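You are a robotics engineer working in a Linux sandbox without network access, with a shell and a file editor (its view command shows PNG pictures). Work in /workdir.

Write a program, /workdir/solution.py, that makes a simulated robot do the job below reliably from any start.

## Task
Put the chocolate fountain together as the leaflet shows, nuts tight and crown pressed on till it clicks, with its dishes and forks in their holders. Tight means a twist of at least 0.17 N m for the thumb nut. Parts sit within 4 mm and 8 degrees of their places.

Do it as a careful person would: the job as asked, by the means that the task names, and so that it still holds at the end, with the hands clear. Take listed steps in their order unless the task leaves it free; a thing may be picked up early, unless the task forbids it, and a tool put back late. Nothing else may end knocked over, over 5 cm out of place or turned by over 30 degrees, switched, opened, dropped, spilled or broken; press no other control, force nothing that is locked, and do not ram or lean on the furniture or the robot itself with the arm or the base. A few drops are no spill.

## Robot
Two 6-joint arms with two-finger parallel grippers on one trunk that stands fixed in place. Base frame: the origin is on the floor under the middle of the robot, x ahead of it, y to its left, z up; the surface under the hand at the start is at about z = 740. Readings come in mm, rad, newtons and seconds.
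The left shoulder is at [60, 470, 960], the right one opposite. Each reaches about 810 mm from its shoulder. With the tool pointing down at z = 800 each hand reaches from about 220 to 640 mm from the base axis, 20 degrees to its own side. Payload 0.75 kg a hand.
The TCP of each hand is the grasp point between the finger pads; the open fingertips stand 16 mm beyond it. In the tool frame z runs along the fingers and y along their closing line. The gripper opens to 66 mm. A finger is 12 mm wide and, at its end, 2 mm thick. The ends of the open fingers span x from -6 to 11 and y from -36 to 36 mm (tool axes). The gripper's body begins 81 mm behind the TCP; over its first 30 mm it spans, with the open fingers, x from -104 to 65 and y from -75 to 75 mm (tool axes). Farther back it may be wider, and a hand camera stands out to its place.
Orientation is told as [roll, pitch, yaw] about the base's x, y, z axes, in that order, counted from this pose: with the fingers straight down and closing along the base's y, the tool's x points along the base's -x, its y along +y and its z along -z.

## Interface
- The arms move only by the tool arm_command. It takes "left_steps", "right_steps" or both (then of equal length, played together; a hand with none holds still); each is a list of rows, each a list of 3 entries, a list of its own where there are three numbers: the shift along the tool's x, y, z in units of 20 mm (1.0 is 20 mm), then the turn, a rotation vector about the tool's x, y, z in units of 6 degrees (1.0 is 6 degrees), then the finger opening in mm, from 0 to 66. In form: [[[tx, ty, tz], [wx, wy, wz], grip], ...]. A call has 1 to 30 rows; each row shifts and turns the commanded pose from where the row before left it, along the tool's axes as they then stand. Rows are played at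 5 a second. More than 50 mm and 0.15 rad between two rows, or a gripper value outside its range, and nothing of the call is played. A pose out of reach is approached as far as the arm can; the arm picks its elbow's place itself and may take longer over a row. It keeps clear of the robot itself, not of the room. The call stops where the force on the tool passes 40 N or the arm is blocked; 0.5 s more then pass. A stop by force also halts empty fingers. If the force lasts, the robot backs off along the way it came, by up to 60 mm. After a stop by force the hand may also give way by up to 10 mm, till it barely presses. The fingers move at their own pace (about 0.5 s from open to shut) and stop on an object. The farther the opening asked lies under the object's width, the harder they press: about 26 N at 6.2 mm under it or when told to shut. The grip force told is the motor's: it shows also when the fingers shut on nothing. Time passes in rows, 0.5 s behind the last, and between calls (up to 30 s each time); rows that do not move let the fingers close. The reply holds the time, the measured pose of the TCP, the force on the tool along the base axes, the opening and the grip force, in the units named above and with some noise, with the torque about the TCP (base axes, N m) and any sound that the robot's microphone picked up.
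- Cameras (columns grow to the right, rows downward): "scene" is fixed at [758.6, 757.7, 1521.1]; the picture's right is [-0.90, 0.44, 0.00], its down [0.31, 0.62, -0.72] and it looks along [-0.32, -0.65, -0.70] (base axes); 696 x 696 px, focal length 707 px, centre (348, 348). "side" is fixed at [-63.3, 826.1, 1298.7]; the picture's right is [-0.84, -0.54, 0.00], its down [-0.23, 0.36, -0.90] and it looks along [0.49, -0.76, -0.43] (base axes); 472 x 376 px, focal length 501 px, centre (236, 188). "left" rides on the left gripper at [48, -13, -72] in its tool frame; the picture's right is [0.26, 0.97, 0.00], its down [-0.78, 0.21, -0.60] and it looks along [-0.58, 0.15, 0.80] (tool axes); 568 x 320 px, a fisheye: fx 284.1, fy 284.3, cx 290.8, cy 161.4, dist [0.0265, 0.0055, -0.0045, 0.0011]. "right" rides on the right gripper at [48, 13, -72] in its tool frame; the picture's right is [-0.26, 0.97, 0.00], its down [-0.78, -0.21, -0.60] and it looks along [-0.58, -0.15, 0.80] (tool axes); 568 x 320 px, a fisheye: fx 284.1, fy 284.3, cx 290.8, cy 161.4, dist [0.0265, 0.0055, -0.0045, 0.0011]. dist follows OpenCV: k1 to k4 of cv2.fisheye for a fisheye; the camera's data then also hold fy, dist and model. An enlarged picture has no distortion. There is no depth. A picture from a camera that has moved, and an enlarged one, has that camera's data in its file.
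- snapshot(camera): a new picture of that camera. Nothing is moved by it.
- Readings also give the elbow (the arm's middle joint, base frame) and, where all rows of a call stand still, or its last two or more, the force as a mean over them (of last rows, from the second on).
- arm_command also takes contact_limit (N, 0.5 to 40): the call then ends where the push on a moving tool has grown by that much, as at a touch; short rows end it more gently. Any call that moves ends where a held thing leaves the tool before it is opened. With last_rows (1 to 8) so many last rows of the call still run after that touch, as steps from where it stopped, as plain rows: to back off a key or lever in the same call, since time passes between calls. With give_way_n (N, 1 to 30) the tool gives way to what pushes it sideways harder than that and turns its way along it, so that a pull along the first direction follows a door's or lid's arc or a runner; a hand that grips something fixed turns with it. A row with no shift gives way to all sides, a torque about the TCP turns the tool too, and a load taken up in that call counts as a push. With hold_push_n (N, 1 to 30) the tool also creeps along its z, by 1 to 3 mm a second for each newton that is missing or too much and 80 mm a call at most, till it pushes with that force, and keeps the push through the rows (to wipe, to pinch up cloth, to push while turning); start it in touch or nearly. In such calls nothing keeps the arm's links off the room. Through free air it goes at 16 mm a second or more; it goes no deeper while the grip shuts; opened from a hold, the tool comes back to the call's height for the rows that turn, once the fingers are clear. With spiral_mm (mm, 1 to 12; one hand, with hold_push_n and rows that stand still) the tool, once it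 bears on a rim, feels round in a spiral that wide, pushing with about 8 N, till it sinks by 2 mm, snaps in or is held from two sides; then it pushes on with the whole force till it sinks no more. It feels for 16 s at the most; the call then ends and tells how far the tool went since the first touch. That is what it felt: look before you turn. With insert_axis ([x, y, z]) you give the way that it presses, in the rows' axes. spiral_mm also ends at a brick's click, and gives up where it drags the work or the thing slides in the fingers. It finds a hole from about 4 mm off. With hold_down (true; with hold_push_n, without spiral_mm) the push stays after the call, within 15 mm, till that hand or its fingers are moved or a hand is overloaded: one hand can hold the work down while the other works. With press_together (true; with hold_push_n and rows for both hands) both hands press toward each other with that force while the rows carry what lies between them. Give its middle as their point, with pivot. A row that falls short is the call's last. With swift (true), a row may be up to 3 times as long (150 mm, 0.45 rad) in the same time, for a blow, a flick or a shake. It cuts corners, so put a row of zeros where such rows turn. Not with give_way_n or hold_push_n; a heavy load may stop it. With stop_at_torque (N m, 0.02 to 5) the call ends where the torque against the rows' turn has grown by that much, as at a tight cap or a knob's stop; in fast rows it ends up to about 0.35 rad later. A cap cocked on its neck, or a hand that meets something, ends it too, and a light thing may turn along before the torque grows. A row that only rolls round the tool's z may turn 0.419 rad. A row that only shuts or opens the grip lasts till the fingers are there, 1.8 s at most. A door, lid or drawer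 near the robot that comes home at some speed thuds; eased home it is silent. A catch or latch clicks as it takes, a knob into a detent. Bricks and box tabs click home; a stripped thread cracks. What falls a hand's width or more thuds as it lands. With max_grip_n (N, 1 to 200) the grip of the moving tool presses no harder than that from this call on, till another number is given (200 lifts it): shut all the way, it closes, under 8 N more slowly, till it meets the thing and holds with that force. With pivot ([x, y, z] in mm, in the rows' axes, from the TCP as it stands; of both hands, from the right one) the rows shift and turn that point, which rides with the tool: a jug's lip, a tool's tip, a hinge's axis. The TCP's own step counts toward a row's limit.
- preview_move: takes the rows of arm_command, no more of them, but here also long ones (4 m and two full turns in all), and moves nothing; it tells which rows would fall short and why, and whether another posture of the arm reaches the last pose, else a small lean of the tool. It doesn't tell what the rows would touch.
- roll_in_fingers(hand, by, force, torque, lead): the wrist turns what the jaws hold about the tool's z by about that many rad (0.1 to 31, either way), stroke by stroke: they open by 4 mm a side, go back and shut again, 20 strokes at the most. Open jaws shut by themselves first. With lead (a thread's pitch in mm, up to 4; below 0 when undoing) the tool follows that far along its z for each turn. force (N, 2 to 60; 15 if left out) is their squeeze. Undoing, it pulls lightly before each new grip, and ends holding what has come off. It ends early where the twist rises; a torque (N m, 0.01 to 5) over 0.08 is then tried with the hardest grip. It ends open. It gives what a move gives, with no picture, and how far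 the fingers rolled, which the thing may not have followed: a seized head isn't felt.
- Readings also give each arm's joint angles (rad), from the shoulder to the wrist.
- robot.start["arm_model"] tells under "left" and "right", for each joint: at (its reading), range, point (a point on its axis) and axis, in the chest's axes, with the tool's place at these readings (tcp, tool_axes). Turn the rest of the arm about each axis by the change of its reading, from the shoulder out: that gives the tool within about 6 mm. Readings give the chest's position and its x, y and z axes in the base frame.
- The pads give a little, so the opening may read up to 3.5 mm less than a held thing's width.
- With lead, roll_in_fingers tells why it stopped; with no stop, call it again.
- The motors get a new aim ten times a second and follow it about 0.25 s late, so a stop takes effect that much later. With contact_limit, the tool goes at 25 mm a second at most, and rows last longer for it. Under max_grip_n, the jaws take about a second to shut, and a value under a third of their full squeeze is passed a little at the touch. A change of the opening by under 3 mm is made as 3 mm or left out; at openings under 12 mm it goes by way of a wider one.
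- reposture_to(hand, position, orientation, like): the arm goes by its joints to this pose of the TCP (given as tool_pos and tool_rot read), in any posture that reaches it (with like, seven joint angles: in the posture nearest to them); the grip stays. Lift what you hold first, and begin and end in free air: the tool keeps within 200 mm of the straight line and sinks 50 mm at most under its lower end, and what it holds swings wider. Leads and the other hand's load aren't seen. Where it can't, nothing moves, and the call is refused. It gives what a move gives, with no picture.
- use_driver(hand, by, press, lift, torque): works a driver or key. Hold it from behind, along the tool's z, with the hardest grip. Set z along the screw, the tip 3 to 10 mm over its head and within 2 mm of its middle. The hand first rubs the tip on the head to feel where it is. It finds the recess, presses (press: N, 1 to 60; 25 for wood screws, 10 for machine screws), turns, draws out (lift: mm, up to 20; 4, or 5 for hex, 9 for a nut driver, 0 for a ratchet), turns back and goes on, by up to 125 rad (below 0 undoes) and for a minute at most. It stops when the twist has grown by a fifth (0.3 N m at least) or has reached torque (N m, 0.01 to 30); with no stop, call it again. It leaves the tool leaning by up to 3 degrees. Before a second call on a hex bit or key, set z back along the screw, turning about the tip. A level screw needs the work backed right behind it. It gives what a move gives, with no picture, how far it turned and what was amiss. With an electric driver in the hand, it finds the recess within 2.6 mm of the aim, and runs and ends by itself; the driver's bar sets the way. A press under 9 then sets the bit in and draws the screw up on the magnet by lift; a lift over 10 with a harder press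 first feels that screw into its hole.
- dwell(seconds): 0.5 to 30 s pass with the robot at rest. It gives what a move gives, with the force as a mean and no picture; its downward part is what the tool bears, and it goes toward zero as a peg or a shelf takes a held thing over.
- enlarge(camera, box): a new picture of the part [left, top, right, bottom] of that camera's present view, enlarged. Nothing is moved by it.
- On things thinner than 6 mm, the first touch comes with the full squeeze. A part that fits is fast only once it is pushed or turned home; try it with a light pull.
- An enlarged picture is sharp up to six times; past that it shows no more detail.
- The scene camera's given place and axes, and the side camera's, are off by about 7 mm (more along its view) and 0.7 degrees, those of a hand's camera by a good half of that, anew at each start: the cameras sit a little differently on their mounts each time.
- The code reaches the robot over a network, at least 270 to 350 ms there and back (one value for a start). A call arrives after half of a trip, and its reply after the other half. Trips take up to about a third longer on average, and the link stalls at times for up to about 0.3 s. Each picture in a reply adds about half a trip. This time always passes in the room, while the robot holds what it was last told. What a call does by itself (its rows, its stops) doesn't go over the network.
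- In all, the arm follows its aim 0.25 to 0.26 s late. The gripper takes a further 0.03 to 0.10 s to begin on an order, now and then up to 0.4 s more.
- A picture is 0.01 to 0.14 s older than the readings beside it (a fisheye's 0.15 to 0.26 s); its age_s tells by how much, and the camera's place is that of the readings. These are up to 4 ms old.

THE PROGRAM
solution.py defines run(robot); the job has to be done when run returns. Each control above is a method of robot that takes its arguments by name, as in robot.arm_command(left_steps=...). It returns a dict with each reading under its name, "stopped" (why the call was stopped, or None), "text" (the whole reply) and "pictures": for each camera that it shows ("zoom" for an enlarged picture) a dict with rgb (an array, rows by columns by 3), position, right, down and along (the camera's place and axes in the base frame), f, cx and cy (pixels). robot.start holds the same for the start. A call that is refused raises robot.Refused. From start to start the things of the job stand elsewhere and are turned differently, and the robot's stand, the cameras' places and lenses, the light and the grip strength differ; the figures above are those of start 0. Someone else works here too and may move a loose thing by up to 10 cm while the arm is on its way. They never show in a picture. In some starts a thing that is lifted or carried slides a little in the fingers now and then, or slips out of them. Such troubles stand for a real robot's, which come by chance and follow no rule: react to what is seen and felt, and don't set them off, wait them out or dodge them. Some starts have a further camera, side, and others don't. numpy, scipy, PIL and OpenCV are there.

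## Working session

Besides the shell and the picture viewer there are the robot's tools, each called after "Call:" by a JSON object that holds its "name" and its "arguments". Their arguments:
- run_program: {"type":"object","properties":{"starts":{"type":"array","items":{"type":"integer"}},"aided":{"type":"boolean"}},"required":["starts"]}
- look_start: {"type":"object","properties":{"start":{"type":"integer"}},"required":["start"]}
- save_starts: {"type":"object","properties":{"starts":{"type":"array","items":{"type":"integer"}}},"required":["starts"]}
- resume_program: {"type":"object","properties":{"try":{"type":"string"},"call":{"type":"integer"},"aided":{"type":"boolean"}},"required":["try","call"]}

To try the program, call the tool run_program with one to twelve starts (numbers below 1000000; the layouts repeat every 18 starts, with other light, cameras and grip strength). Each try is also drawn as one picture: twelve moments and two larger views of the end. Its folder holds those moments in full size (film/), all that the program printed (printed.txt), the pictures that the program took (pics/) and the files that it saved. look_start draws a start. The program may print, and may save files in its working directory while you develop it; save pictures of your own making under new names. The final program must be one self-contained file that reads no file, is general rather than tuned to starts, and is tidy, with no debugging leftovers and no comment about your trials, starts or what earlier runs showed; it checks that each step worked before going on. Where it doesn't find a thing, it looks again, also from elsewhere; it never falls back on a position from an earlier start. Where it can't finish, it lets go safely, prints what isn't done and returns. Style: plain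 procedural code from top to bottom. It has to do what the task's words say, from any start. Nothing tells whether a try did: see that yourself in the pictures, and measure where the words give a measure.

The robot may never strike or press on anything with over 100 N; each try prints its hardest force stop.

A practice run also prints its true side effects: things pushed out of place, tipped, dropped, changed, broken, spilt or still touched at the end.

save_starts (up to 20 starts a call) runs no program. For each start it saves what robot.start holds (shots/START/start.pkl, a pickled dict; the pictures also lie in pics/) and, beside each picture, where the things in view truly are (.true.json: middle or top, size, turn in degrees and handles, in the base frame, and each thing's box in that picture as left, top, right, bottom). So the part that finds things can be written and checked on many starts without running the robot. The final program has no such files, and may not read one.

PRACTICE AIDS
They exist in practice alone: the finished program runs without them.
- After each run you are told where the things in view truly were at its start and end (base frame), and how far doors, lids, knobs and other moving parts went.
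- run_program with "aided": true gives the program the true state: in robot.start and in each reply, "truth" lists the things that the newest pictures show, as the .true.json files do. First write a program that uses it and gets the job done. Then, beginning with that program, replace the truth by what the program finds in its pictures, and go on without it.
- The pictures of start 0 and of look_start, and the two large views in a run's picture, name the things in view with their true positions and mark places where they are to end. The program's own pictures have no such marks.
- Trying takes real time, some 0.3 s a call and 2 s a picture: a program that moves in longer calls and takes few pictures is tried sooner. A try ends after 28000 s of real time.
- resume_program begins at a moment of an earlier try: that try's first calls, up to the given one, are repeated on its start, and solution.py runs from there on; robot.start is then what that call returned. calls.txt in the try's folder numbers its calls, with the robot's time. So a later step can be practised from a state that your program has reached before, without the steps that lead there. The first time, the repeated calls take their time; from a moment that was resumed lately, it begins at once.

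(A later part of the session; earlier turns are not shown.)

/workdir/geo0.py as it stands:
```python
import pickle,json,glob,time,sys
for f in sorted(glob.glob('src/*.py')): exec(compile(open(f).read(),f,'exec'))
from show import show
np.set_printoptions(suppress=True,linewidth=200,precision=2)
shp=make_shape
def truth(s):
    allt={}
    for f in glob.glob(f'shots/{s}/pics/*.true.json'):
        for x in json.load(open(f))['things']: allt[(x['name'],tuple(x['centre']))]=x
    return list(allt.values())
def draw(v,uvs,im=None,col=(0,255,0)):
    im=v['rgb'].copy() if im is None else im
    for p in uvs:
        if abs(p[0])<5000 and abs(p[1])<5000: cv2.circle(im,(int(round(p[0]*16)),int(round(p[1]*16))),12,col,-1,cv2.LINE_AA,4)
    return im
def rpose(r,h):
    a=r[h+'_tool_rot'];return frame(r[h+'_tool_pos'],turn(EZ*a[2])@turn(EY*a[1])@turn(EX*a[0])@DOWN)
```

```bash
cd /workdir && cat src/85_seating.py src/88_fastening.py dev/lib.py dev/full.py dev/drop.py dev/res.py
```

```text
# ---------------------------------------------------------------- seating a held thing

def difference(pose, start, about):
    """The shift of a point and the turn about it that take one pose to another."""
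    move = pose @ inverse(start)
    return np.append(carry(move, about) - about, turn_of(move[:3, :3]))


def measure(thing, goal, hands=()):
    """Refine a thing's pose against the fountain's fixed parts, in all views that show it; tells whether they bear it out."""
    views = views_of(np.vstack([extent(thing, 25), extent(thing, 25, goal)]), hands)
    about, shape = thing["pose"][:3, 3], SHAPES[thing["name"]]
    spread = np.repeat([2, (0.5 if thing["name"] in SLENDER else 2) * RAD], 3)
    weight, pull, votes = np.diag(1 / spread ** 2), np.zeros(6), []
    for view in views:
        doubt = 2.5 if view["name"] in HANDS else 0.5
        wobble = [doubt] * 3 + [doubt / 300] * 3
        reaches = np.geomspace(max(doubt, 1.2), max(0.4, 1.5 / px_per_mm(view, about)), 4)
        scene = fit(fixed_parts(thing), np.eye(4), [view], wobble, about, reaches, loose_screens())
        if scene["found"] < 0.25 and scene["count"] > 100 and view["name"] not in HANDS:
            raise Trouble("the fountain is not where it was")
        if scene["found"] < 0.4:
            say("  scene fails", view["name"], scene["found"], scene["count"])
            scene.update(pose=np.eye(4), cov=np.diag(wobble) ** 2)
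        note_scene(view, scene, thing)
        view["pose"] = inverse(scene["pose"]) @ view["pose"]
        view["screens"] = [(s, inverse(scene["pose"]) @ pose) for s, pose in view["screens"]]
        own = fit([(shape, np.eye(4))], thing["pose"], [view], 1.5 * spread, about, np.append(3, reaches), thing_screens(thing))
        note("measure", thing, view, own)
        if own["found"] > 0.45 and own["count"] > 15:
            trust = np.linalg.inv(own["cov"] + scene["cov"])
            weight, pull = weight + trust, pull + trust @ difference(own["pose"], thing["pose"], about)
            votes.append(1 if view["name"] in HANDS else 3)
        elif own["found"] < 0.25 and own["count"] > 30 and thing["name"] == "fork":
            votes.append(-1)
    thing["pose"] = nudged(thing["pose"], np.linalg.solve(weight, pull), about)
    say("MEASURED", thing["name"], (thing["pose"] - goal)[:3, 3], thing["pose"][:2, 2] / RAD, votes)
    return sum(votes) > 0


def measure_held(hand, goal):
    thing = arms[hand]["holds"]
    if thing["name"] == "fork":
        find_swing(hand)
    seen = measure(thing, goal, [hand])
    if seen:
        thing["in hand"] = inverse(tool_pose(hand)) @ thing["pose"]
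    return seen or find_in_hand(hand) and measure(thing, goal, [hand])


def tool_for(hand, pose, height=0.0):
    """The tool's pose that puts the held thing some height above a pose."""
    return shifted(pose, EZ * height) @ inverse(arms[hand]["holds"]["in hand"])


def hover(hand, goal, height, slack, tries):
    settle(hand, tool_for(hand, goal, height), slack, arms[hand]["holds"]["in hand"][:3, 3], tries)


def carry_over(hand, goal, descent):
    """Carry the held thing to above a goal; gives the goal, turned about the vertical to suit the arm."""
    thing = arms[hand]["holds"]
    yaws = KINDS[thing["name"]]["yaws"]
    for _ in range(3):
        sat = thing["in hand"]
        costs = costs_round(hand, thing, goal, inverse(sat), descent, release_opening(thing)) + 0.15 * (yaws > 0)
        if thing["name"] in TWOFOLD:
            costs[np.abs(np.sin(yaws)) > 0.01] = np.inf
        if np.isinf(costs.min()):
            raise Trouble("the %s sits badly in the %s hand" % (thing["name"], hand))
        goal = turned(goal, EZ * yaws[costs.argmin()], carry(goal, SHAPES[thing["name"]]["middle"]))
        travel(hand, angles_for(hand, tool_for(hand, goal, descent)))
        find_in_hand(hand)
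        if norm(difference(thing["in hand"], sat, PAD) * np.repeat([1, 60], 3)) < 4:
            break
    return goal


def feel_in(hand, goal, rim, play):
    """Try lightly where a held thing slips over an edge that lies rim above its goal, the likeliest place first."""
    thing = arms[hand]["holds"]
    size = max(play, 0.75)
    places = move_grid((EX, 4, 0.2), (EY, 4, 0.2)) * size
    covers = np.exp(-1.1 * (norm(places[:, None] - places, axis=2) / size) ** 2)
    belief = 1 / (1 + (norm(places, axis=1) / size) ** 2) ** 2.5
    for _ in range({"fork": 2, "auger": 3}.get(thing["name"], 5)):
        aim = shifted(goal, places[(covers @ belief).argmax()])
        hover(hand, aim, rim + 2 + size, np.clip(play, 0.6, 1.3), 3)
        before = thing["pose"].copy()
        glide(hand, tool_for(hand, aim, rim - 7), 3, free=False)
        off = (thing["pose"] - goal)[:3, 3]
        say("peck aim", (aim - goal)[:2, 3], "hover", (before - goal)[:3, 3], "got", off, force(hand))
        if off[2] < rim - 3:
            return True
        belief *= 1 - 0.8 * np.exp(-(norm((places - off)[:, :2], axis=1) / play) ** 4)
    return False


def is_seated(thing, goal):
    off, (aside, up, lean) = (thing["pose"] - goal)[:3, 3], {"auger": (5, 3, 7.5), "fork": (7, 3.5, 7.5)}.get(thing["name"], (2.8, 2, 3.5))
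    return norm(off[:2]) < aside and abs(off[2]) < up and lean_of(thing["pose"]) < lean * RAD


def seat(hand, goal, descent, rim, play):
    """Bring the held thing from above over an edge that fits it with some play, and down to its goal."""
    thing = arms[hand]["holds"]
    for _ in range(4):
        if thing["name"] == "fork":
            show_fork(hand)
        goal = carry_over(hand, goal, descent)
        measure_held(hand, goal)
        glide(hand, tool_for(hand, goal, rim + 5), 8)
        hover(hand, goal, rim + 5, 1.5, 1)
        measure_held(hand, goal)
        if feel_in(hand, goal, rim, play):
            for _ in range(2):
                glide(hand, tool_for(hand, goal, -3), 4, free=False)
                if measure_held(hand, goal) and is_seated(thing, goal):
                    return goal
        glide(hand, tool_for(hand, goal, descent), 5, free=False)
        find_in_hand(hand)
    raise Trouble("the %s does not go home" % thing["name"])


def stand_fork(hand, fork, goal):
    """Let a fork go just off the floor of its socket, so that it stays upright; if it falls across the socket, take it again."""
    for again in range(4):
        if again:
            take(hand, fork, inverse(fork["in hand"]))
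        goal = upright(goal[:3, 3], yaw_of(fork["pose"]))
        glide(hand, tool_for(hand, goal, 3), 4, free=False)
        measure_held(hand, goal)
        hover(hand, goal, 0.7, 0.6, 4)
        let_go(hand)
        if not find_lean(fork, [hand]) or lean_of(fork["pose"]) < 2.8 * RAD:
            return


def set_down(hand, spot):
    """Park the held thing on the mat or, if it is slender, in a hole."""
    thing = arms[hand]["holds"]
    if thing["name"] in SLENDER:
        seat(hand, spot, RISE + 5, 40, 2.5)
    else:
        spot = carry_over(hand, spot, 35)
        glide(hand, tool_for(hand, spot, 5), 6)
        hover(hand, spot, 5, 1.5, 1)
        glide(hand, tool_for(hand, spot, -1), 3, free=False)
        thing["pose"] = upright(carry(thing["pose"], SHAPES[thing["name"]]["middle"]) * [1, 1, 0], yaw_of(thing["pose"]))
        thing["in hand"] = inverse(tool_pose(hand)) @ thing["pose"]
    let_go(hand)


# ---------------------------------------------------------------- nuts and crown

STIFFNESS = np.array([200, 260, 260, 80, 110, 15])
NUT_OPEN, NUT_SHUT, NUT_START, TIGHT = 31, 16, 84, 0.2


def nut_grip(nut, heading, nudge=0):
    x, y, z = nut["pose"][:3, 3] + nudge
    return upright((x, y, 0), heading * RAD) @ pinch(34, max(z + 5, 85))


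def stroke_headings(hand, nut):
    """The headings of a clockwise stroke, in the gap between the bowl's rim and the tower and within the arm's reach."""
    headings = [h for h in np.arange(23, -24, -2) - 90 * SIDE[hand] if within_range(angles_for(hand, nut_grip(nut, h))) > 0.08]
    if len(headings) < 10:
        raise Trouble("the %s hand cannot turn its nut" % hand)
    return np.linspace(headings[0], headings[-1], 7)


def swing_round(hand, nut, headings, opening, free=False, nudge=0):
    """Swing the fingers about a nut's axis, more and more off it by a nudge; gives how far the joints end short of their goal."""
    path = [angles_for(hand, nut_grip(nut, heading, nudge * min(k / 3, 1))) for k, heading in enumerate(headings[1:])]
    follow(hand, path, opening, free, rest=False)
    return path[-1] - arms[hand]["q"]


def stroke(hand, nut, back, forth, nudge):
    """Open and swing back, then grip the nut and swing it on; gives the twist that the wrist feels at the end, and the fingertips' miss."""
    miss = swing_round(hand, nut, back, NUT_OPEN)
    arms[hand]["aim"] = arms[hand]["aim"] - 0.3 * miss
    m0 = miss_of(hand, nut_grip(nut, back[-1]), CORNER)[0]
    end = swing_round(hand, nut, forth, NUT_SHUT, nudge=nudge)
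    twist = -np.dot(link["reply"][hand + "_wrist_torque"], tool_pose(hand)[:3, 2])
    say('stroke', m0, miss_of(hand, nut_grip(nut, forth[-1]), CORNER)[0], 'w', arms[hand]['width'], 'lag %.1f tw %.2f' % (end[5] * 1000, twist), 'g', link['reply'][hand + '_grip_force'], [x[1] for x in tru('nut') if x[0][2] > 800])
    if not NUT_SHUT + 2.5 < arms[hand]["width"] < NUT_OPEN - 3:
        raise Trouble("the %s hand has lost hold of its nut" % hand)
    return twist, miss_of(hand, nut_grip(nut, forth[-1]), CORNER)[0]


def find_on_stud(hand, nut):
    view = look(hand, extent(nut, 6))
    best = seek([view], nut, nut["pose"], across(4), [1.5, 1.5, 1, 0.3 * RAD, 0.3 * RAD, 1e-4], 1.0)
    note("screw", nut, view, best)
    if best["found"] < 0.5:
        raise Trouble("the %s nut is not seen on its stud" % hand)
    nut["pose"] = frame(best["pose"][:3, 3])


def tighten(hand, nut):
    """Run a nut down its stud, stroke by stroke, at last with short ones till the fingers slip; tells whether it felt tight."""
    headings = stroke_headings(hand, nut)
    travel(hand, angles_for(hand, backed(nut_grip(nut, headings[-1]), STAND_OFF)), NUT_OPEN)
    glide(hand, backed(nut_grip(nut, headings[-1]), 20), 8)
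    find_on_stud(hand, nut)
    glide(hand, nut_grip(nut, headings[-1]), 5)
    for way in (-1, 1) * 3:
        swing_round(hand, nut, headings[::way], NUT_OPEN, True)
    twists, loaded, home, lead = [], 0, nut["pose"][:3, 3], np.zeros(3)
    idle = nut.setdefault("idle twists", [0.0])
    for _ in range(24):
        height, at = nut["pose"][2, 3] - FLANGE_TOP, 6
        nudge = np.clip(0.5 * (home - nut["pose"][:3, 3]), -3, 3) * [1, 1, 0]
        short = height < 1.2 or loaded > 0
        for start, end in [(0, 3), (1, 4), (2, 5), (3, 6)] if short else [(0, 6)] * 6:
            twist, miss = stroke(hand, nut, headings[start:at + 1][::-1], headings[start:end + 1], lead + nudge * (not short))
            twists.append(twist - np.mean(idle))
            at = end
            if not short:
                lead = 0.8 * lead - 0.35 * np.clip(miss, -3, 3) * [1, 1, 0]
            if height > 3.5:
                idle.append(twist)
            elif not short and sum(twists[-2:]) > 0.24:
                break
        grip_at(hand, NUT_OPEN)
        find_on_stud(hand, nut)
        loaded = loaded + 1 if height <= 3.5 and np.mean(twists[-4 if short else -2:]) > 0.08 else 0
        tight = loaded >= 3 and sorted(twists[-8:])[-2] / np.cos(34 * RAD) > TIGHT
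        if tight or loaded >= 7:
            glide(hand, backed(tool_pose(hand), STAND_OFF), 8)
            return tight
    raise Trouble("the %s nut does not run down its stud" % hand)


def press_home(hand, crown):
    """Press on the crown's top with shut fingers, harder and harder, until it clicks."""
    top = carry(crown["pose"], (0, 0, 46))
    out = top - carry(stand_of(hand), SHOULDER[hand])
    R = tool_axes(np.arctan2(out[1], out[0]), 42 * RAD)
    M = frame(top - R @ CORNER, R)
    grip_at(hand, 0)
    travel(hand, angles_for(hand, shifted(M, EZ * 25)))
    glide(hand, shifted(M, EZ * 6), 6)
    settle(hand, shifted(M, EZ * 6), 1, CORNER, 2)
    q = angles_for(hand, M)
    rest = q + lag(hand, q, 0)
    per_newton = -joint_rates(hand, q, carry(links(hand, q)[2], CORNER))[2] / 1000 / STIFFNESS
    for push in (0, 5, 9, 13, 17, 21, 25, 29):
        send(hand, [rest + push * per_newton] * 2)
        say('press', push, carry(tool_pose(hand), CORNER) - top, force(hand))
        if has_clicked():
            break
    send(hand, [rest + push * per_newton * share for share in (0.7, 0.35, 0)])
    glide(hand, shifted(M, EZ * 30), 8)
    if not has_clicked():
        raise Trouble("the crown does not click")


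def has_clicked():
    return "snap" in link["heard"] or "click" in link["heard"]
import pickle, time, os, sys, base64, re
np.set_printoptions(suppress=True, linewidth=200, precision=2)
DEV = {'n': 0, 'calls': 0, 'views': 0, 'verbose': False}
LOG = open('log.txt', 'w')
def now(): return link['reply']['time_s']
class Enough(BaseException): pass
def say(*a):
    print('[%.0f]' % now(), *a, file=LOG, flush=True)
    if a[0] in ('TROUBLE', 'CLEARING') and not isinstance(a[-1], Trouble):
        import traceback; traceback.print_exc(file=LOG); print('BUG', repr(a[-1]))
    if a[0] == 'CLEARING': print('[%.0f] clearing' % now(), str(a[2])[:90])
    if a[0] == 'TROUBLE':
        print('[%.0f]' % now(), str(a[1])[:90])
        say('  at', *[(h, arms[h]['q'], tool_pose(h)[:3, 3], force(h), arms[h]['width']) for h in HANDS if h + '_ft_force' in link['reply']])
        DEV['troubles'] = DEV.get('troubles', 99) - 1
        if DEV['troubles'] < 0: checkpoint('trouble'); raise Enough
def ptxt(M): return '%s lean %s yaw %.2f' % (M[:3, 3], M[:2, 2] / RAD, yaw_of(M) / RAD)
def draw(im, uvs, col=(0, 255, 0)):
    for p in uvs:
        if abs(p[0]) < 5000 and abs(p[1]) < 5000: cv2.circle(im, (int(round(p[0] * 16)), int(round(p[1] * 16))), 12, col, -1, cv2.LINE_AA, 4)
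    return im
def snap(view, parts, tag, screens=()):
    im = (255 * (view['rgb'] / 255) ** 0.75).astype(np.uint8)
    for k, (s, M) in enumerate(parts): draw(im, seen_edges(view, s, M, list(screens) + [p for i, p in enumerate(parts) if i != k])[1])
    DEV['n'] += 1; os.makedirs('ov', exist_ok=True)
    cv2.imwrite('ov/%03d_%s_%s.jpg' % (DEV['n'], view.get('name'), tag.replace(' ', '_')), im[..., ::-1])
_look = look
def look(name, points=None):
    v = _look(name, points)
    v['id'] = DEV['views']; DEV['views'] += 1
    with open('views.pkl', 'ab') as f:
        pickle.dump([{'id': v['id'], 't': now(), 'name': name, 'png': cv2.imencode('.png', v['rgb'])[1], 'view': {k: x for k, x in v.items() if k not in ('rgb', 'soft')},
                      'things': [(t['name'], t['pose'].copy()) for t in things]}], f)
    return v
_find_camera = find_camera
def find_camera(view, doubt):
    b = _find_camera(view, doubt)
    if b and not DEV['verbose']: pass
    elif b: say('cam', view['name'], 'v%d' % view['id'], 'found %.2f n %d' % (b['found'], b['count']), 'shift', carry(b['pose'], [0, 0, 70]) - [0, 0, 70], turn_of(b['pose'][:3, :3]) / RAD)
    else: say('cam', view['name'], 'v%d' % view['id'], 'FAILED')
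    snap(view, fixed_parts(), 'cam', loose_screens())
    return b
class Counting:
    def __init__(s, robot): 
        s.r = robot; s.start = robot.start; s.Refused = robot.Refused
        if 500 <= int(re.findall(r'\d+', os.getcwd())[-1]) < 1000: s.start['pictures'].pop('side', None)
    def __getattr__(s, k):
        f = getattr(s.r, k)
        def g(**kw):
            r = f(**kw); DEV['calls'] += 1; DEV['truth'] = r.get('truth', [])
            odd = [l for l in r['text'].split('\n') if l and not re.match(r'(time_s|left_|right_|chest |(left|right) joints allow|truth|stopped|stops so far)', l)]
            if odd and k not in ('enlarge', 'snapshot'): print('   TEXT', [l[:160] for l in odd], file=LOG)
            return r
        return g
def checkpoint(tag):
    cams = {k: {a: b for a, b in v.items() if not isinstance(a, tuple) and a != 'soft'} for k, v in cameras.items()}
    pickle.dump((arms, things, cams, DEV['calls'], link['reply']['time_s'], STEPS, link['heard'], room, last_seen), open('cp_%s.pkl' % tag, 'wb')); say('CHECKPOINT', tag, 'call', DEV['calls'])
def restore(robot, path):
    a, t, c, n, _, *more = pickle.load(open(path, 'rb'))
    if more:
        for mine, old in zip(STEPS, more[0]): mine.update({k: v for k, v in old.items() if k in ('thing', 'finished', 'hand', 'before')})
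        link['heard'] = more[1]
    if len(more) > 2: room.update(more[2]); last_seen.update(more[3])
    arms.update(a); things.extend(t); cameras.update(c); link['robot'] = robot; DEV['calls'] = n
    link['reply'] = {'time_s': _}
    for h in HANDS: arms[h].setdefault('parked', PARKINGS[h][0])
NAMES = {'fountain bowl': 'bowl', 'fountain tower': 'tower', 'fountain auger': 'auger', 'large fountain tier': 'large tier', 'medium fountain tier': 'medium tier',
         'small fountain tier': 'small tier', 'sprinkle dish': 'dish', 'dipping fork': 'fork', 'thumb nut': 'nut', 'fountain crown': 'crown'}
def things_from_truth(start):
    import json, glob
    T = {}
    for f in glob.glob('/workdir/shots/%d/pics/*.true.json' % (start % 18)):
        for x in json.load(open(f))['things']: T[x['name'], tuple(x['centre'])] = x
    B = np.array([x['centre'] for x in T.values() if x['name'] == 'fountain base'][0], float); B[2] = 752
    for x in T.values():
        if x['name'] in NAMES:
            n = NAMES[x['name']]; p = np.array(x['centre']) - B; p[2] = 0
            things.append({'name': n, 'pose': upright(p, (x['yaw'] + 90) * RAD)})
job = run
def run(robot):
    try: main(Counting(robot))
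    except Enough: print('ENOUGH')
def rep(tag, thing, vb):
    view, b = vb
    say(tag, view['name'], 'v%d' % view['id'], 'found %.2f n %d' % (b['found'], b['count']), ptxt(b['pose']), 'sd', np.sqrt(np.diag(b['cov']))[:3], np.sqrt(np.diag(b['cov']))[3:] / RAD)
    snap(view, [(SHAPES[thing['name']], b['pose'])], tag, thing_screens(thing))
def force(h): return np.array(link['reply'][h + '_ft_force'])
def note(tag, thing, view, b): rep(tag + ' ' + thing['name'], thing, (view, b))
def ext(t, cam='scene'):
    v = look(cam, extent(t, 15)); rep('ext', t, (v, fit([(SHAPES[t['name']], np.eye(4))], t['pose'], [v], [3, 3, 3, .05, .05, .05], screens=thing_screens(t))))
def note_scene(view, b, thing):
    c = thing['pose'][:3, 3]
    say('  scene', view['name'], 'found %.2f n %d' % (b['found'], b['count']), carry(b['pose'], c) - c, 'sd', np.sqrt(np.diag(b['cov']))[:3])
    snap(view, [(s, b['pose'] @ M) for s, M in fixed_parts(thing)], 'scene', loose_screens())
def brief(on=True):
    global note, note_scene
    def note(tag, thing, view, b):
        if tag != 'measure' or b['found'] < .6: say(tag, thing['name'], view['name'], 'o%d %.2f n%d' % (DEV['n'] + 1, b['found'], b['count']), ptxt(b['pose']))
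        snap(view, [(SHAPES[thing['name']], b['pose'])], tag, thing_screens(thing))
    def note_scene(view, b, thing): pass
def tq(h): return np.array(link['reply'][h+'_wrist_torque'])
def heading_of(M): return np.arctan2(-M[0,1],M[1,1])
def tru(name):
    return [{k:v for k,v in x.items() if k not in('box','name','size')} for x in link['reply'].get('truth',[]) if name in x['name']]
def tru(name):
    return [(x['centre'], x['yaw'], x['tilt'], x['foot_top_z']) for x in link['reply'].get('truth',[]) if name in x['name']]
def jt(h):
    q=arms[h]['q'];M=links(h,q)[2];J=joint_rates(h,q,M[:3,3]);r=link['reply']
    return J[:3].T@np.array(r[h+'_ft_force'])/1000+J[3:].T@np.array(r[h+'_wrist_torque'])
brief()
def main(robot):
    DEV["troubles"] = 4
    job(robot)
brief()
def drop_test(step, rng, recs):
    global follow
    name = step['name']
    for h in HANDS: park(h)
    follow_base()
    fixed = [n for n in cameras if n not in HANDS]
    before = [look(n)['id'] for n in fixed]; old = [tuple(x['centre']) for x in DEV['truth']]
    goal = frame(np.array(step['at']) + (EZ * 73 if step['on'] == 'tower' else 0))
    free = [t for t in named(name) if not t.get('done')]
    thing = free[rng.integers(len(free))] if name == 'fork' else max(free, key=lambda t: t['pose'][1, 3] * np.sign(step['at'][1]))
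    inspect(thing)
    plan = plan_for(thing, goal, step['descent'])
    if plan[0] >= CRAMPED: return say('no plan', name)
    _, grasp, spot, hand, direct = plan
    say('PLAN', name, hand, direct)
    take(hand, thing, grasp); lift(hand)
    real = follow
    def cut(h, path, *a, **k):
        if h != hand: return real(h, path, *a, **k)
        n = int(rng.uniform(0, 1) * (len(path) - 3)) + 1
        real(h, path[:n], rest=False, free=False)
        DEV['at'] = thing['pose'].copy(); lose(h)
        real(h, path[n:n + 3], KINDS[name]['opening'], free=False)
        raise Trouble('dropped')
    follow = cut
    try: carry_over(hand, spot, step['descent'] if direct else 55)
    except Trouble as t: say('end', t)
    finally: follow = real
    if arms[hand]['holds'] is not None: return clear_hands()
    clear_hands()
    after = [look(n)['id'] for n in fixed]; T = list(DEV['truth'])
    p = last_seen[name] * [1, 1, 0] + 20 * EZ
    over = look(hand_over(p, 370), around(p, 190))['id']; T += DEV['truth']
    B = np.array([x['centre'] for x in T if x['name'] == 'fountain base'][0]); B[2] = 752
    known = [carry(t['pose'], SHAPES[name]['middle']) for t in named(name)]
    mine = [x for x in T if NAMES.get(x['name']) == name and all(norm(np.array(x['centre']) - B - k) > 14 for k in known + DEV.setdefault('junk', []))]
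    rec = dict(name=name, before=before, after=after, over=over, at=DEV['at'], truth=None, last=last_seen[name], arms=pickle.loads(pickle.dumps(arms)))
    LOOSE[name] = LOOSE.get(name, 9) - 1
    if mine:
        x = mine[0]; c = np.array(x['centre']) - B
        rec['truth'] = dict(x, c=c)
        say('FELL', name, 'from', DEV['at'][:3, 3], 'to', c, 'tilt', x['tilt'], 'yaw', x['yaw'])
        if c[2] > -20:
            P = around(c, SHAPES[name]['size'] + 30)
            rec['close'] = [v['id'] for v in views_of(P, [hand_over(c, 290)])]
            r = SHAPES[name]['size']; j = 'junk%d' % len(recs); DEV['junk'].append(c)
            SHAPES[j] = make_shape((0, 0, 0), 1, bulk=[block(r * (0.3 if x['tilt'] < 10 and name == 'tower' else 0.85), -12, x['foot_top_z'][1] - 752)])
            things.append({'name': j, 'pose': frame(c * [1, 1, 0])})
    else: say('FELL', name, 'from', DEV['at'][:3, 3], 'unseen')
    recs.append(rec)
def main(robot):
    n = int(re.findall(r'\d+', os.getcwd())[-1]); rng = np.random.default_rng(n); recs = []
    get_bearings(robot); survey(); checkpoint('cal')
    order = [[1, 2, 3, 8, 4, 9, 0], [2, 4, 3, 5, 6, 7, 8, 9, 11, 12], [1, 2, 11, 10, 9, 8, 7]][n % 3]
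    try:
        for k in [[], [0, 1], [0]][n % 3]:
            for _ in range(3):
                try: work_on(STEPS[k]); break
                except Trouble as t: say('TROUBLE', t); clear_hands()
        for k in order:
            for _ in range(2):
                try: survey(); drop_test(STEPS[k], rng, recs); break
                except Trouble as t: say('TROUBLE', t); clear_hands()
    finally: pickle.dump(recs, open('recs.pkl', 'wb'))
brief()
def main(robot):
    import json
    cfg = json.load(open('/workdir/resume.json'))
    restore(robot, cfg['cp']); read(robot.start) if 'left_tool_pos' in robot.start else None
    if 'exec' in cfg: exec(open(cfg['exec']).read(), globals())
    DEV['troubles'] = cfg.get('troubles', 0)
    del STEPS[cfg.get('last', 99) + 1:]
    try: assemble()
    finally: checkpoint('end')
    if cfg.get('clear', True): clear_hands()
    print('undone', [s['name'] for s in STEPS if not s['finished']])
```

```bash
cd /workdir && ls runs | tr '\n' ' ' | head -c 3000; echo; for d in runs/0[2-4]*_start*; do f=$d/log.txt; [ -f $f ] && awk -v d=$d '/PLAN/{p=$0} /TROUBLE/ && (/slipped/||/left the tool/){print d, substr(p,1,40), "|", substr($0,1,90)}' $f; done | head -40; cat t46.py
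```

```text
002_start1 003_start1 004_start0 005_start0 005_start5 006_start0 007_start0 007_start15 007_start3 008_start0 009_start0 010_start0 011_start0 012_start1 012_start11 012_start12 012_start13 012_start17 012_start3 012_start6 012_start8 012_start9 013_start0 014_start0 015_start0 016_start0 017_start0 018_start0 019_start0 020_start0 021_start0 022_start0 023_start0 024_start0 025_start0 026_start0 027_start0 028_start0 029_start0 030_start0 031_start0 032_start0 033_start0 034_start0 035_start1 035_start8 036_start8 037_start105 037_start20 037_start24 037_start26 037_start39 037_start45 037_start46 037_start58 037_start65 037_start77 037_start85 037_start97 038_start0 038_start1 038_start13 038_start17 038_start2 038_start3 038_start4 038_start5 038_start6 038_start7 038_start8 038_start9 040_start110 040_start112 040_start115 040_start118 040_start122 040_start124 040_start504 040_start505 040_start507 040_start513 040_start516 040_start521 041_start110 
runs/040_start122 [1549] PLAN dish right direct 3.1 [-191. | [1569] TROUBLE the right arm was stopped in row 12 (right hand): the held thing left the t
runs/040_start124 [1147] PLAN large tier right direct 3.4  | [1171] TROUBLE the right arm was stopped in row 6 (right hand): the held thing left the to
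exec(open('off.py').read())
import os
rng=np.random.default_rng(1);ims=[];lab=[]
NULL=len(sys.argv)>2
for s in eval(sys.argv[1]):
    run='038_start%d'%s
    for k,x in enumerate(pickle.load(open('runs/%s/recs.pkl'%run,'rb'))):
        t=x['truth'];off=rng.uniform(-40,40,3)*[1,1,0]
        if not t or 'close' not in x or not(3<t['tilt']<170 or t['c'][2]>60): continue
        A=list(iter_views(run,lambda d:d['id'] in x['close']+[x['over']]));over=A.pop(0)
        V=sorted([v for v in A if v['name']!='side'],key=lambda v:v['name'] in HANDS);fresh=[v for v in A if v['name']=='side']
        things[:]=[{'name':n,'pose':p} for n,p in V[0]['things'] if n in SHAPES]
        for name in ([x['name']] if not NULL else [n for n in ('fork','crown','nut','small tier','dish') if n!=x['name'] and SHAPES[x['name']]['size']>70]):
            t0=time.time();F=fallen_fits(V,name,t['c']+off);dt=time.time()-t0
            th={'name':name};mid=SHAPES[name]['middle']
            def fr(f):
                g=fit([(SHAPES[name],np.eye(4))],f['pose'],fresh,[1.5]*3+[1.5/SHAPES[name]['size']]*3,reaches=(2,1.2,.8,.6),screens=thing_screens());return '%.2f/%d'%(g['found'],g['count'])
            print(s,k,name,'tilt',t['tilt'],'%.0fs'%dt,' | '.join('%.2f n%d d%.0f t%.0f fresh %s'%(f['found'],f['count'],norm(carry(f['pose'],mid)-t['c']),lean_of(f['pose'])/RAD,fr(f)) for f in F[:(1 if NULL else 3)]),flush=True)
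            if F: ims.append(overlay(V[-1],[(SHAPES[name],F[0]['pose'])],thing_screens()));lab.append('%d.%d %s'%(s,k,name))
show(ims,'pics/m%s.png'%os.environ.get('M','1'),5,320,1,lab)
```

```bash
cd /workdir && for d in runs/037_start* runs/040_start*; do echo "$d: $(grep -v '^$' $d/printed.txt | cut -c1-110 | head -8 | tr '\n' ';')"; done; cat off.py
```

```text
runs/037_start105: [77] CHECKPOINT cal call 29;[77] BASE 0.76 1294 [0.05 0.03 0.  ] lean [-0. -0.] yaw -0.00;[94] above bowl left o11 0.90 n301 [ 59.81 358.2   -0.16] lean [-0.07 -0.14] yaw 125.04;[94] PLAN bowl left direct 1.4 [ 59.81 358.2   -0.16] [ 0.  0. 70.];[103] close bowl left o12 0.94 n159 [ 60.32 358.11  -0.08] lean [-0.03 -0.16] yaw 125.02;[106] close bowl left o13 0.93 n139 [ 60.22 358.11  -0.33] lean [-0.02 -0.17] yaw 125.05;[112] miss [ 0.88 -1.01  0.76] width 1.5;[115] held bowl left o14 0.84 n112 [ 66.18 359.93  45.82] lean [ 0.06 -1.82] yaw 128.20;
runs/037_start20: [78] CHECKPOINT cal call 29;[78] BASE 0.78 1163 [-0.04  0.01  0.  ] lean [-0. -0.] yaw 0.01;[93] above bowl left o11 0.89 n302 [ 80.46 326.19  -0.69] lean [-0.07  0.21] yaw 11.70;[93] PLAN bowl left direct 1.3 [ 80.46 326.19  -0.69] [ 0.  0. 70.];[101] close bowl left o12 0.88 n185 [ 80.22 326.79  -0.78] lean [0.03 0.24] yaw 11.66;[104] close bowl left o13 0.81 n165 [ 80.25 326.82  -0.74] lean [-0.09  0.2 ] yaw 11.76;[112] miss [0.84 0.33 0.65] width 3.0;[115] held bowl left o14 0.76 n158 [ 77.78 330.85  37.28] lean [ 3.23 -2.01] yaw 13.50;
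runs/037_start24: [78] CHECKPOINT cal call 29;[78] BASE 0.77 1194 [ 0.04  0.01 -0.  ] lean [0. 0.] yaw -0.00;[97] above bowl left o11 0.83 n291 [102.86 325.57  -0.22] lean [-0.11  0.13] yaw 101.51;[97] PLAN bowl left direct 1.7 [102.86 325.57  -0.22] [ 0.  0. 70.];[104] close bowl left o12 0.83 n249 [102.47 325.63  -0.61] lean [-0.13  0.17] yaw 101.57;[107] close bowl left o13 0.79 n181 [102.38 325.19  -0.59] lean [-0.06  0.09] yaw 101.62;[113] miss [-0.08  0.31  1.05] width 3.0;[116] held bowl left o14 0.26 n110 [ 95.7  328.42  46.69] lean [-1.01  1.76] yaw 104.35;
runs/037_start26: [79] CHECKPOINT cal call 29;[79] BASE 0.73 1267 [-0.04  0.04 -0.  ] lean [-0.  0.] yaw 0.01;[93] above bowl left o11 0.90 n289 [ 81.84 327.51  -1.25] lean [0.1  0.06] yaw 21.11;[93] PLAN bowl left direct 1.2 [ 81.84 327.51  -1.25] [ 0.  0. 70.];[102] close bowl left o12 0.90 n167 [ 80.86 327.59  -1.37] lean [0.22 0.09] yaw 20.89;[105] close bowl left o13 0.83 n120 [ 80.67 327.18  -1.7 ] lean [0.26 0.16] yaw 20.98;[111] miss [0.89 0.54 0.23] width 1.8;[114] TROUBLE the left arm was stopped in row 9 (left hand): the held thing left the tool; the commanded pose ;
runs/037_start39: [80] CHECKPOINT cal call 29;[80] BASE 0.78 1067 [-0.    0.02  0.  ] lean [0. 0.] yaw 0.01;[95] above bowl left o11 0.90 n305 [ 61.08 335.43  -0.53] lean [-0.   -0.03] yaw 36.13;[95] PLAN bowl left direct 1.4 [ 61.08 335.43  -0.53] [ 0.  0. 70.];[104] close bowl left o12 0.91 n197 [ 60.31 335.08  -1.27] lean [ 0.16 -0.  ] yaw 36.11;[107] close bowl left o13 0.87 n168 [ 60.48 335.14  -1.1 ] lean [0.04 0.05] yaw 36.13;[113] miss [-0.65  0.47  0.63] width 1.8;[117] held bowl left o14 0.73 n163 [ 52.16 334.14  35.51] lean [ 6.16 -2.7 ] yaw 33.27;
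runs/037_start45: [80] CHECKPOINT cal call 29;[80] BASE 0.77 1244 [-0.   -0.02 -0.  ] lean [0. 0.] yaw -0.00;[98] above bowl left o11 0.84 n292 [ 96.54 371.6   -0.63] lean [-0.04  0.11] yaw 159.03;[98] PLAN bowl left direct 1.9 [ 96.54 371.6   -0.63] [ 0.  0. 70.];[106] close bowl left o12 0.89 n189 [ 96.89 370.96  -0.17] lean [0.   0.12] yaw 159.12;[110] close bowl left o13 0.90 n149 [ 96.94 371.29  -0.29] lean [-0.04  0.16] yaw 159.03;[116] miss [ 0.06 -0.62 -0.14] width 1.8;[119] held bowl left o14 0.80 n123 [100.89 372.44  42.44] lean [-0.06 -1.66] yaw 161.77;
runs/037_start46: [80] CHECKPOINT cal call 29;[80] BASE 0.78 846 [-0. -0.  0.] lean [ 0. -0.] yaw 0.03;[105] above bowl left o11 0.85 n297 [ 63.29 355.58  -1.08] lean [ 0.04 -0.06] yaw 91.18;[105] PLAN bowl left direct 1.3 [ 63.29 355.58  -1.08] [ 0.  0. 70.];[114] close bowl left o12 0.79 n243 [ 63.9  355.36  -0.94] lean [0.02 0.19] yaw 91.30;[117] close bowl left o13 0.82 n193 [ 63.9  355.52  -1.08] lean [-0.02  0.1 ] yaw 91.29;[126] miss [-0.48 -0.19  0.91] width 3.1;[129] held bowl left o14 0.70 n143 [ 60.63 355.99  43.81] lean [1.18 1.23] yaw 91.94;
runs/037_start58: [80] CHECKPOINT cal call 29;[80] BASE 0.74 1171 [-0.01 -0.    0.  ] lean [0. 0.] yaw -0.01;[95] above bowl left o11 0.89 n298 [ 91.51 369.13  -0.1 ] lean [-0.11 -0.25] yaw 129.60;[95] PLAN bowl left direct 1.4 [ 91.51 369.13  -0.1 ] [ 0.  0. 70.];[104] close bowl left o12 0.95 n180 [ 92.11 369.36  -0.82] lean [-0.09 -0.48] yaw 129.72;[107] close bowl left o13 0.91 n158 [ 92.17 369.11  -0.75] lean [-0.22 -0.51] yaw 129.75;[114] miss [0.17 0.36 0.56] width 1.8;[117] held bowl left o14 0.80 n145 [ 96.74 372.57  44.55] lean [-0.09 -2.12] yaw 133.13;
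runs/037_start65: [49] cam right v10 FAILED;[76] CHECKPOINT cal call 29;[76] BASE 0.76 1260 [-0.01 -0.06  0.  ] lean [-0. -0.] yaw -0.00;[92] above bowl left o11 0.90 n291 [ 51.4  362.29  -0.24] lean [-0.16  0.09] yaw 158.95;[92] PLAN bowl left direct 1.1 [ 51.4  362.29  -0.24] [ 0.  0. 70.];[100] close bowl left o12 0.93 n155 [ 51.3  362.6   -0.58] lean [-0.12  0.08] yaw 158.99;[102] close bowl left o13 0.13 n138 [ 55.94 358.42  -0.37] lean [-0.12  0.13] yaw 152.25;[102] TROUBLE the bowl is not where it was;
runs/037_start77: [80] CHECKPOINT cal call 30;[80] BASE 0.77 966 [-0.05 -0.06  0.  ] lean [0. 0.] yaw 0.01;[95] above bowl left o10 0.92 n298 [101.13 321.73  -0.46] lean [0.11 0.28] yaw 1.14;[95] PLAN bowl left direct 1.2 [101.13 321.73  -0.46] [ 0.  0. 70.];[102] close bowl left o11 0.91 n183 [101.8  321.91   0.33] lean [0.04 0.44] yaw 1.09;[106] close bowl left o12 0.12 n131 [ 99.68 317.93   0.63] lean [-0.07  0.5 ] yaw 5.06;[106] TROUBLE the bowl is not where it was;[114] BASE 0.78 960 [0.01 0.01 0.  ] lean [0. 0.] yaw 0.00;
runs/037_start85: [78] CHECKPOINT cal call 29;[78] BASE 0.78 1219 [ 0.   -0.03  0.  ] lean [ 0. -0.] yaw 0.00;[110] above bowl left o11 0.83 n299 [ 25.55 371.12  -1.25] lean [0.07 0.26] yaw 100.78;[110] PLAN bowl left direct 1.3 [ 25.55 371.12  -1.25] [ 0.  0. 70.];[118] close bowl left o12 0.75 n246 [ 26.33 370.92  -1.56] lean [-0.09  0.36] yaw 100.64;[122] close bowl left o13 0.09 n199 [ 29.97 368.51  -1.46] lean [-0.23  0.24] yaw 106.00;[122] TROUBLE the bowl is not where it was;[129] BASE 0.79 1179 [ 0.   -0.01  0.  ] lean [ 0. -0.] yaw 0.00;
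runs/037_start97: [79] CHECKPOINT cal call 29;[79] BASE 0.76 750 [-0.08 -0.12  0.  ] lean [-0. -0.] yaw -0.01;[99] above bowl left o11 0.90 n303 [ 68.71 352.86  -2.01] lean [ 0.21 -0.03] yaw 26.85;[99] PLAN bowl left direct 1.3 [ 68.71 352.86  -2.01] [ 0.  0. 70.];[108] close bowl left o12 0.90 n167 [ 68.47 352.5   -1.74] lean [0.21 0.21] yaw 26.76;[111] close bowl left o13 0.85 n147 [ 68.37 352.29  -1.97] lean [0.17 0.2 ] yaw 26.81;[117] miss [ 0.59 -0.01 -0.79] width 4.5;[120] held bowl left o14 0.43 n146 [ 64.4  354.91  32.28] lean [7.06 0.17] yaw 28.17;
runs/040_start110: The fountain is complete.;
runs/040_start112: [2064] the fork has not stayed in its place;The fountain is complete.;
runs/040_start115: The fountain is complete.;
runs/040_start118: The fountain is complete.;
runs/040_start122: [616] the left hand has lost hold of its nut;[663] the left hand has lost hold of its nut;[1569] the right arm was stopped in row 12 (right hand): the held thing left the tool; the comman;[1762] the fork sits badly in the left hand;The fountain is complete.;
runs/040_start124: [428] the left hand has lost hold of its nut;[1171] the right arm was stopped in row 6 (right hand): the held thing left the tool; the command;[1545] the dish is not where it was;The fountain is complete.;
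runs/040_start504: Stopped: the fountain's base is not to be seen;Not done: bowl, tower, nut, nut, auger, large tier, medium tier, small tier, crown, dish, dish, fork, fork, fo;
runs/040_start505: [585] the nut is not where it was;The fountain is complete.;
runs/040_start507: [1522] there is no free way for the right arm;[1522] clearing there is no free way for the right arm;[1522] clearing there is no free way for the right arm;[1705] the fork has not stayed in its place;[1782] the fork has not stayed in its place;[2016] the fork is not to be found;[2016] the fork is not to be found;ENOUGH;
runs/040_start513: [582] the left hand has lost hold of its nut;The fountain is complete.;
runs/040_start516: Stopped: the fountain's base is not to be seen;Not done: bowl, tower, nut, nut, auger, large tier, medium tier, small tier, crown, dish, dish, fork, fork, fo;
runs/040_start521: The fountain is complete.;
# offline helpers: fake calibrated arms
exec(open('geo0.py').read())
def fake(base=(515,30)):
    for hand in HANDS:
        m=frame([48.4,-13.1*SIDE[hand],-72.5],turn(np.array([-31.14,-23.87,72.47] if hand=='left' else [-25.83,-33.38,100.84])*RAD))
        arms[hand]={"stand":frame((-base[0],-base[1],-752)),"errors":np.zeros(22),"cov":np.diag(ERROR_SPREAD**2),"grip":66.,"holds":None,"mount":m,"q":PARKINGS[hand][0],"parked":PARKINGS[hand][0],"width":66.,
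        "sag": np.array([0, -0.026, -0.012, 0, 0, 0]), "rub": np.array([0.003, 0.021, 0.011, 0.003, 0.003, 0.003])}
    room['pose']=np.eye(4);things.clear();things.extend({"name": name, "pose": frame(p), "landmark": True} for name, p in (("base", (0, 0, 0)), ("rack", (145, 0, 0))))
NAMES = {'fountain bowl': 'bowl', 'fountain tower': 'tower', 'fountain auger': 'auger', 'large fountain tier': 'large tier', 'medium fountain tier': 'medium tier',
         'small fountain tier': 'small tier', 'sprinkle dish': 'dish', 'dipping fork': 'fork', 'thumb nut': 'nut', 'fountain crown': 'crown'}
def layout(s):
    T=truth(s);B=np.array([x['centre'] for x in T if x['name']=='fountain base'][0],float);B[2]=752;fake(B[:2])
    for x in T:
        if x['name'] in NAMES:
            p=np.array(x['centre'])-B;p[2]=0 if p[0]>-214 else -12
            things.append({'name':NAMES[x['name']],'pose':upright(p,(x['yaw']+90)*RAD)})
def load_views(run):
    out=[]
    for d in pickle.load(open(run+'/views.pkl','rb')):
        rgb=cv2.imdecode(d['png'],-1);v=dict(d['view'],rgb=rgb,soft=16*np.sqrt(cv2.GaussianBlur(rgb.astype(np.float32),(0,0),0.9)+12),things=d['things'],t=d['t']);out.append(v)
    return out
def overlay(v,parts,screens=(),gam=.75):
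    im=(255*(v['rgb']/255)**gam).astype(np.uint8)
    for k,(s,M) in enumerate(parts): draw(v,seen_edges(v,s,M,list(screens)+[p for i,p in enumerate(parts) if i!=k])[1],im)
    return im
def iter_views(run,keep=lambda d:True):
    for d in stream('runs/'+run+'/views.pkl'):
        if keep(d):
            rgb=cv2.imdecode(d['png'],-1);yield dict(d['view'],rgb=rgb,soft=16*np.sqrt(cv2.GaussianBlur(rgb.astype(np.float32),(0,0),0.9)+12),things=d['things'],t=d['t'])
def cp(p):
    a,t,c,n,_,*more=pickle.load(open('runs/'+p+'.pkl','rb'));arms.update(a);things[:]=t;cameras.update(c);room.update(more[2] if len(more)>2 else {});[arms[h].setdefault('parked',PARKINGS[h][0]) for h in HANDS];return more
def set_things(v): things[:]=[{'name':n,'pose':p,'landmark':n in('base','rack') or (n in TWOFOLD and norm(p[:2,3])<3 and p[2,3]<75)} for n,p in v['things']]

def stream(p):
    with open(p,'rb') as f:
        while True:
            try: yield from pickle.load(f)
            except EOFError: return
```

```bash
cd /workdir && cp -r src src_ctx10 && cat ed.py && cat show.py | head -30 && python3 t46.py 3,4,7 2>&1 | cut -c1-200
```

```text
def sub(f,a,b):
    import glob
    f=glob.glob('src/%s*'%f)[0] if '/' not in f else f
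    s=open(f).read(); assert s.count(a)==1,(f,a,s.count(a))
    open(f,'w').write(s.replace(a,b))
def func(f,name,new):
    import glob,re
    f=glob.glob('src/%s*'%f)[0] if '/' not in f else f
    s=open(f).read(); a=s.index('def %s('%name); m=re.search(r'\n\n\n(?=\S)',s[a:]); b=a+m.start()+1 if m else len(s)
    open(f,'w').write(s[:a]+new.strip('\n')+'\n'+s[b:] if new.strip() else s[:a]+s[b+2:])
import pickle,sys,numpy as np
from PIL import Image,ImageDraw
def show(ps,out,cols,size=None,gam=1,labels=None):
    ims=[Image.fromarray((255*(p/255.)**gam).astype(np.uint8)) for p in ps]
    if size: ims=[i.resize((size,int(size*i.height/i.width)),Image.LANCZOS) for i in ims]
    w=max(i.width for i in ims);h=max(i.height for i in ims)
    W=Image.new('RGB',(w*cols,h*((len(ims)+cols-1)//cols)))
    for k,i in enumerate(ims):
        W.paste(i,((k%cols)*w,(k//cols)*h))
        if labels: ImageDraw.Draw(W).text(((k%cols)*w+3,(k//cols)*h+3),str(labels[k]),fill=(255,255,0))
    W.save(out)
if __name__=='__main__':
    P=pickle.load(open(sys.argv[1],'rb'));idx=eval(sys.argv[2])
    show([P[i]['rgb'] for i in idx],sys.argv[6] if len(sys.argv)>6 else 'pics/m1.png',int(sys.argv[3]),int(sys.argv[4]) or None,float(sys.argv[5]),['%d %s'%(i,P[i]['tag']) for i in idx])
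3 0 tower tilt 0 30s 0.76 n501 d1 t0 fresh 0.85/172 | 0.55 n505 d3 t3 fresh 0.58/177 | 0.54 n497 d1 t1 fresh 0.66/175
3 2 nut tilt 0 3s 0.60 n269 d1 t1 fresh 0.91/70 | 0.45 n243 d3 t113 fresh 0.33/70 | 0.63 n41 d92 t36 fresh 0.20/13
3 3 crown tilt 72 4s 0.60 n344 d0 t71 fresh 0.88/26
3 4 auger tilt 0 37s 0.34 n502 d48 t16 fresh 0.24/200
4 0 nut tilt 21 2s 0.63 n221 d1 t21 fresh 0.90/13
4 1 auger tilt 139 37s 0.49 n568 d15 t139 fresh 0.50/122 | 0.48 n547 d14 t139 fresh 0.47/121 | 0.46 n564 d4 t41 fresh 0.42/65
7 1 auger tilt 0 29s 0.56 n345 d1 t0 fresh 0.66/216 | 0.56 n345 d1 t0 fresh 0.66/216
7 2 dish tilt 90 3s 0.56 n338 d2 t91 fresh 0.42/115 | 0.40 n378 d1 t88 fresh 0.31/162
7 3 fork tilt 90 5s 0.47 n188 d5 t102 fresh 0.27/58 | 0.58 n81 d13 t87 fresh 0.39/33 | 0.49 n123 d8 t86 fresh 0.30/40
```

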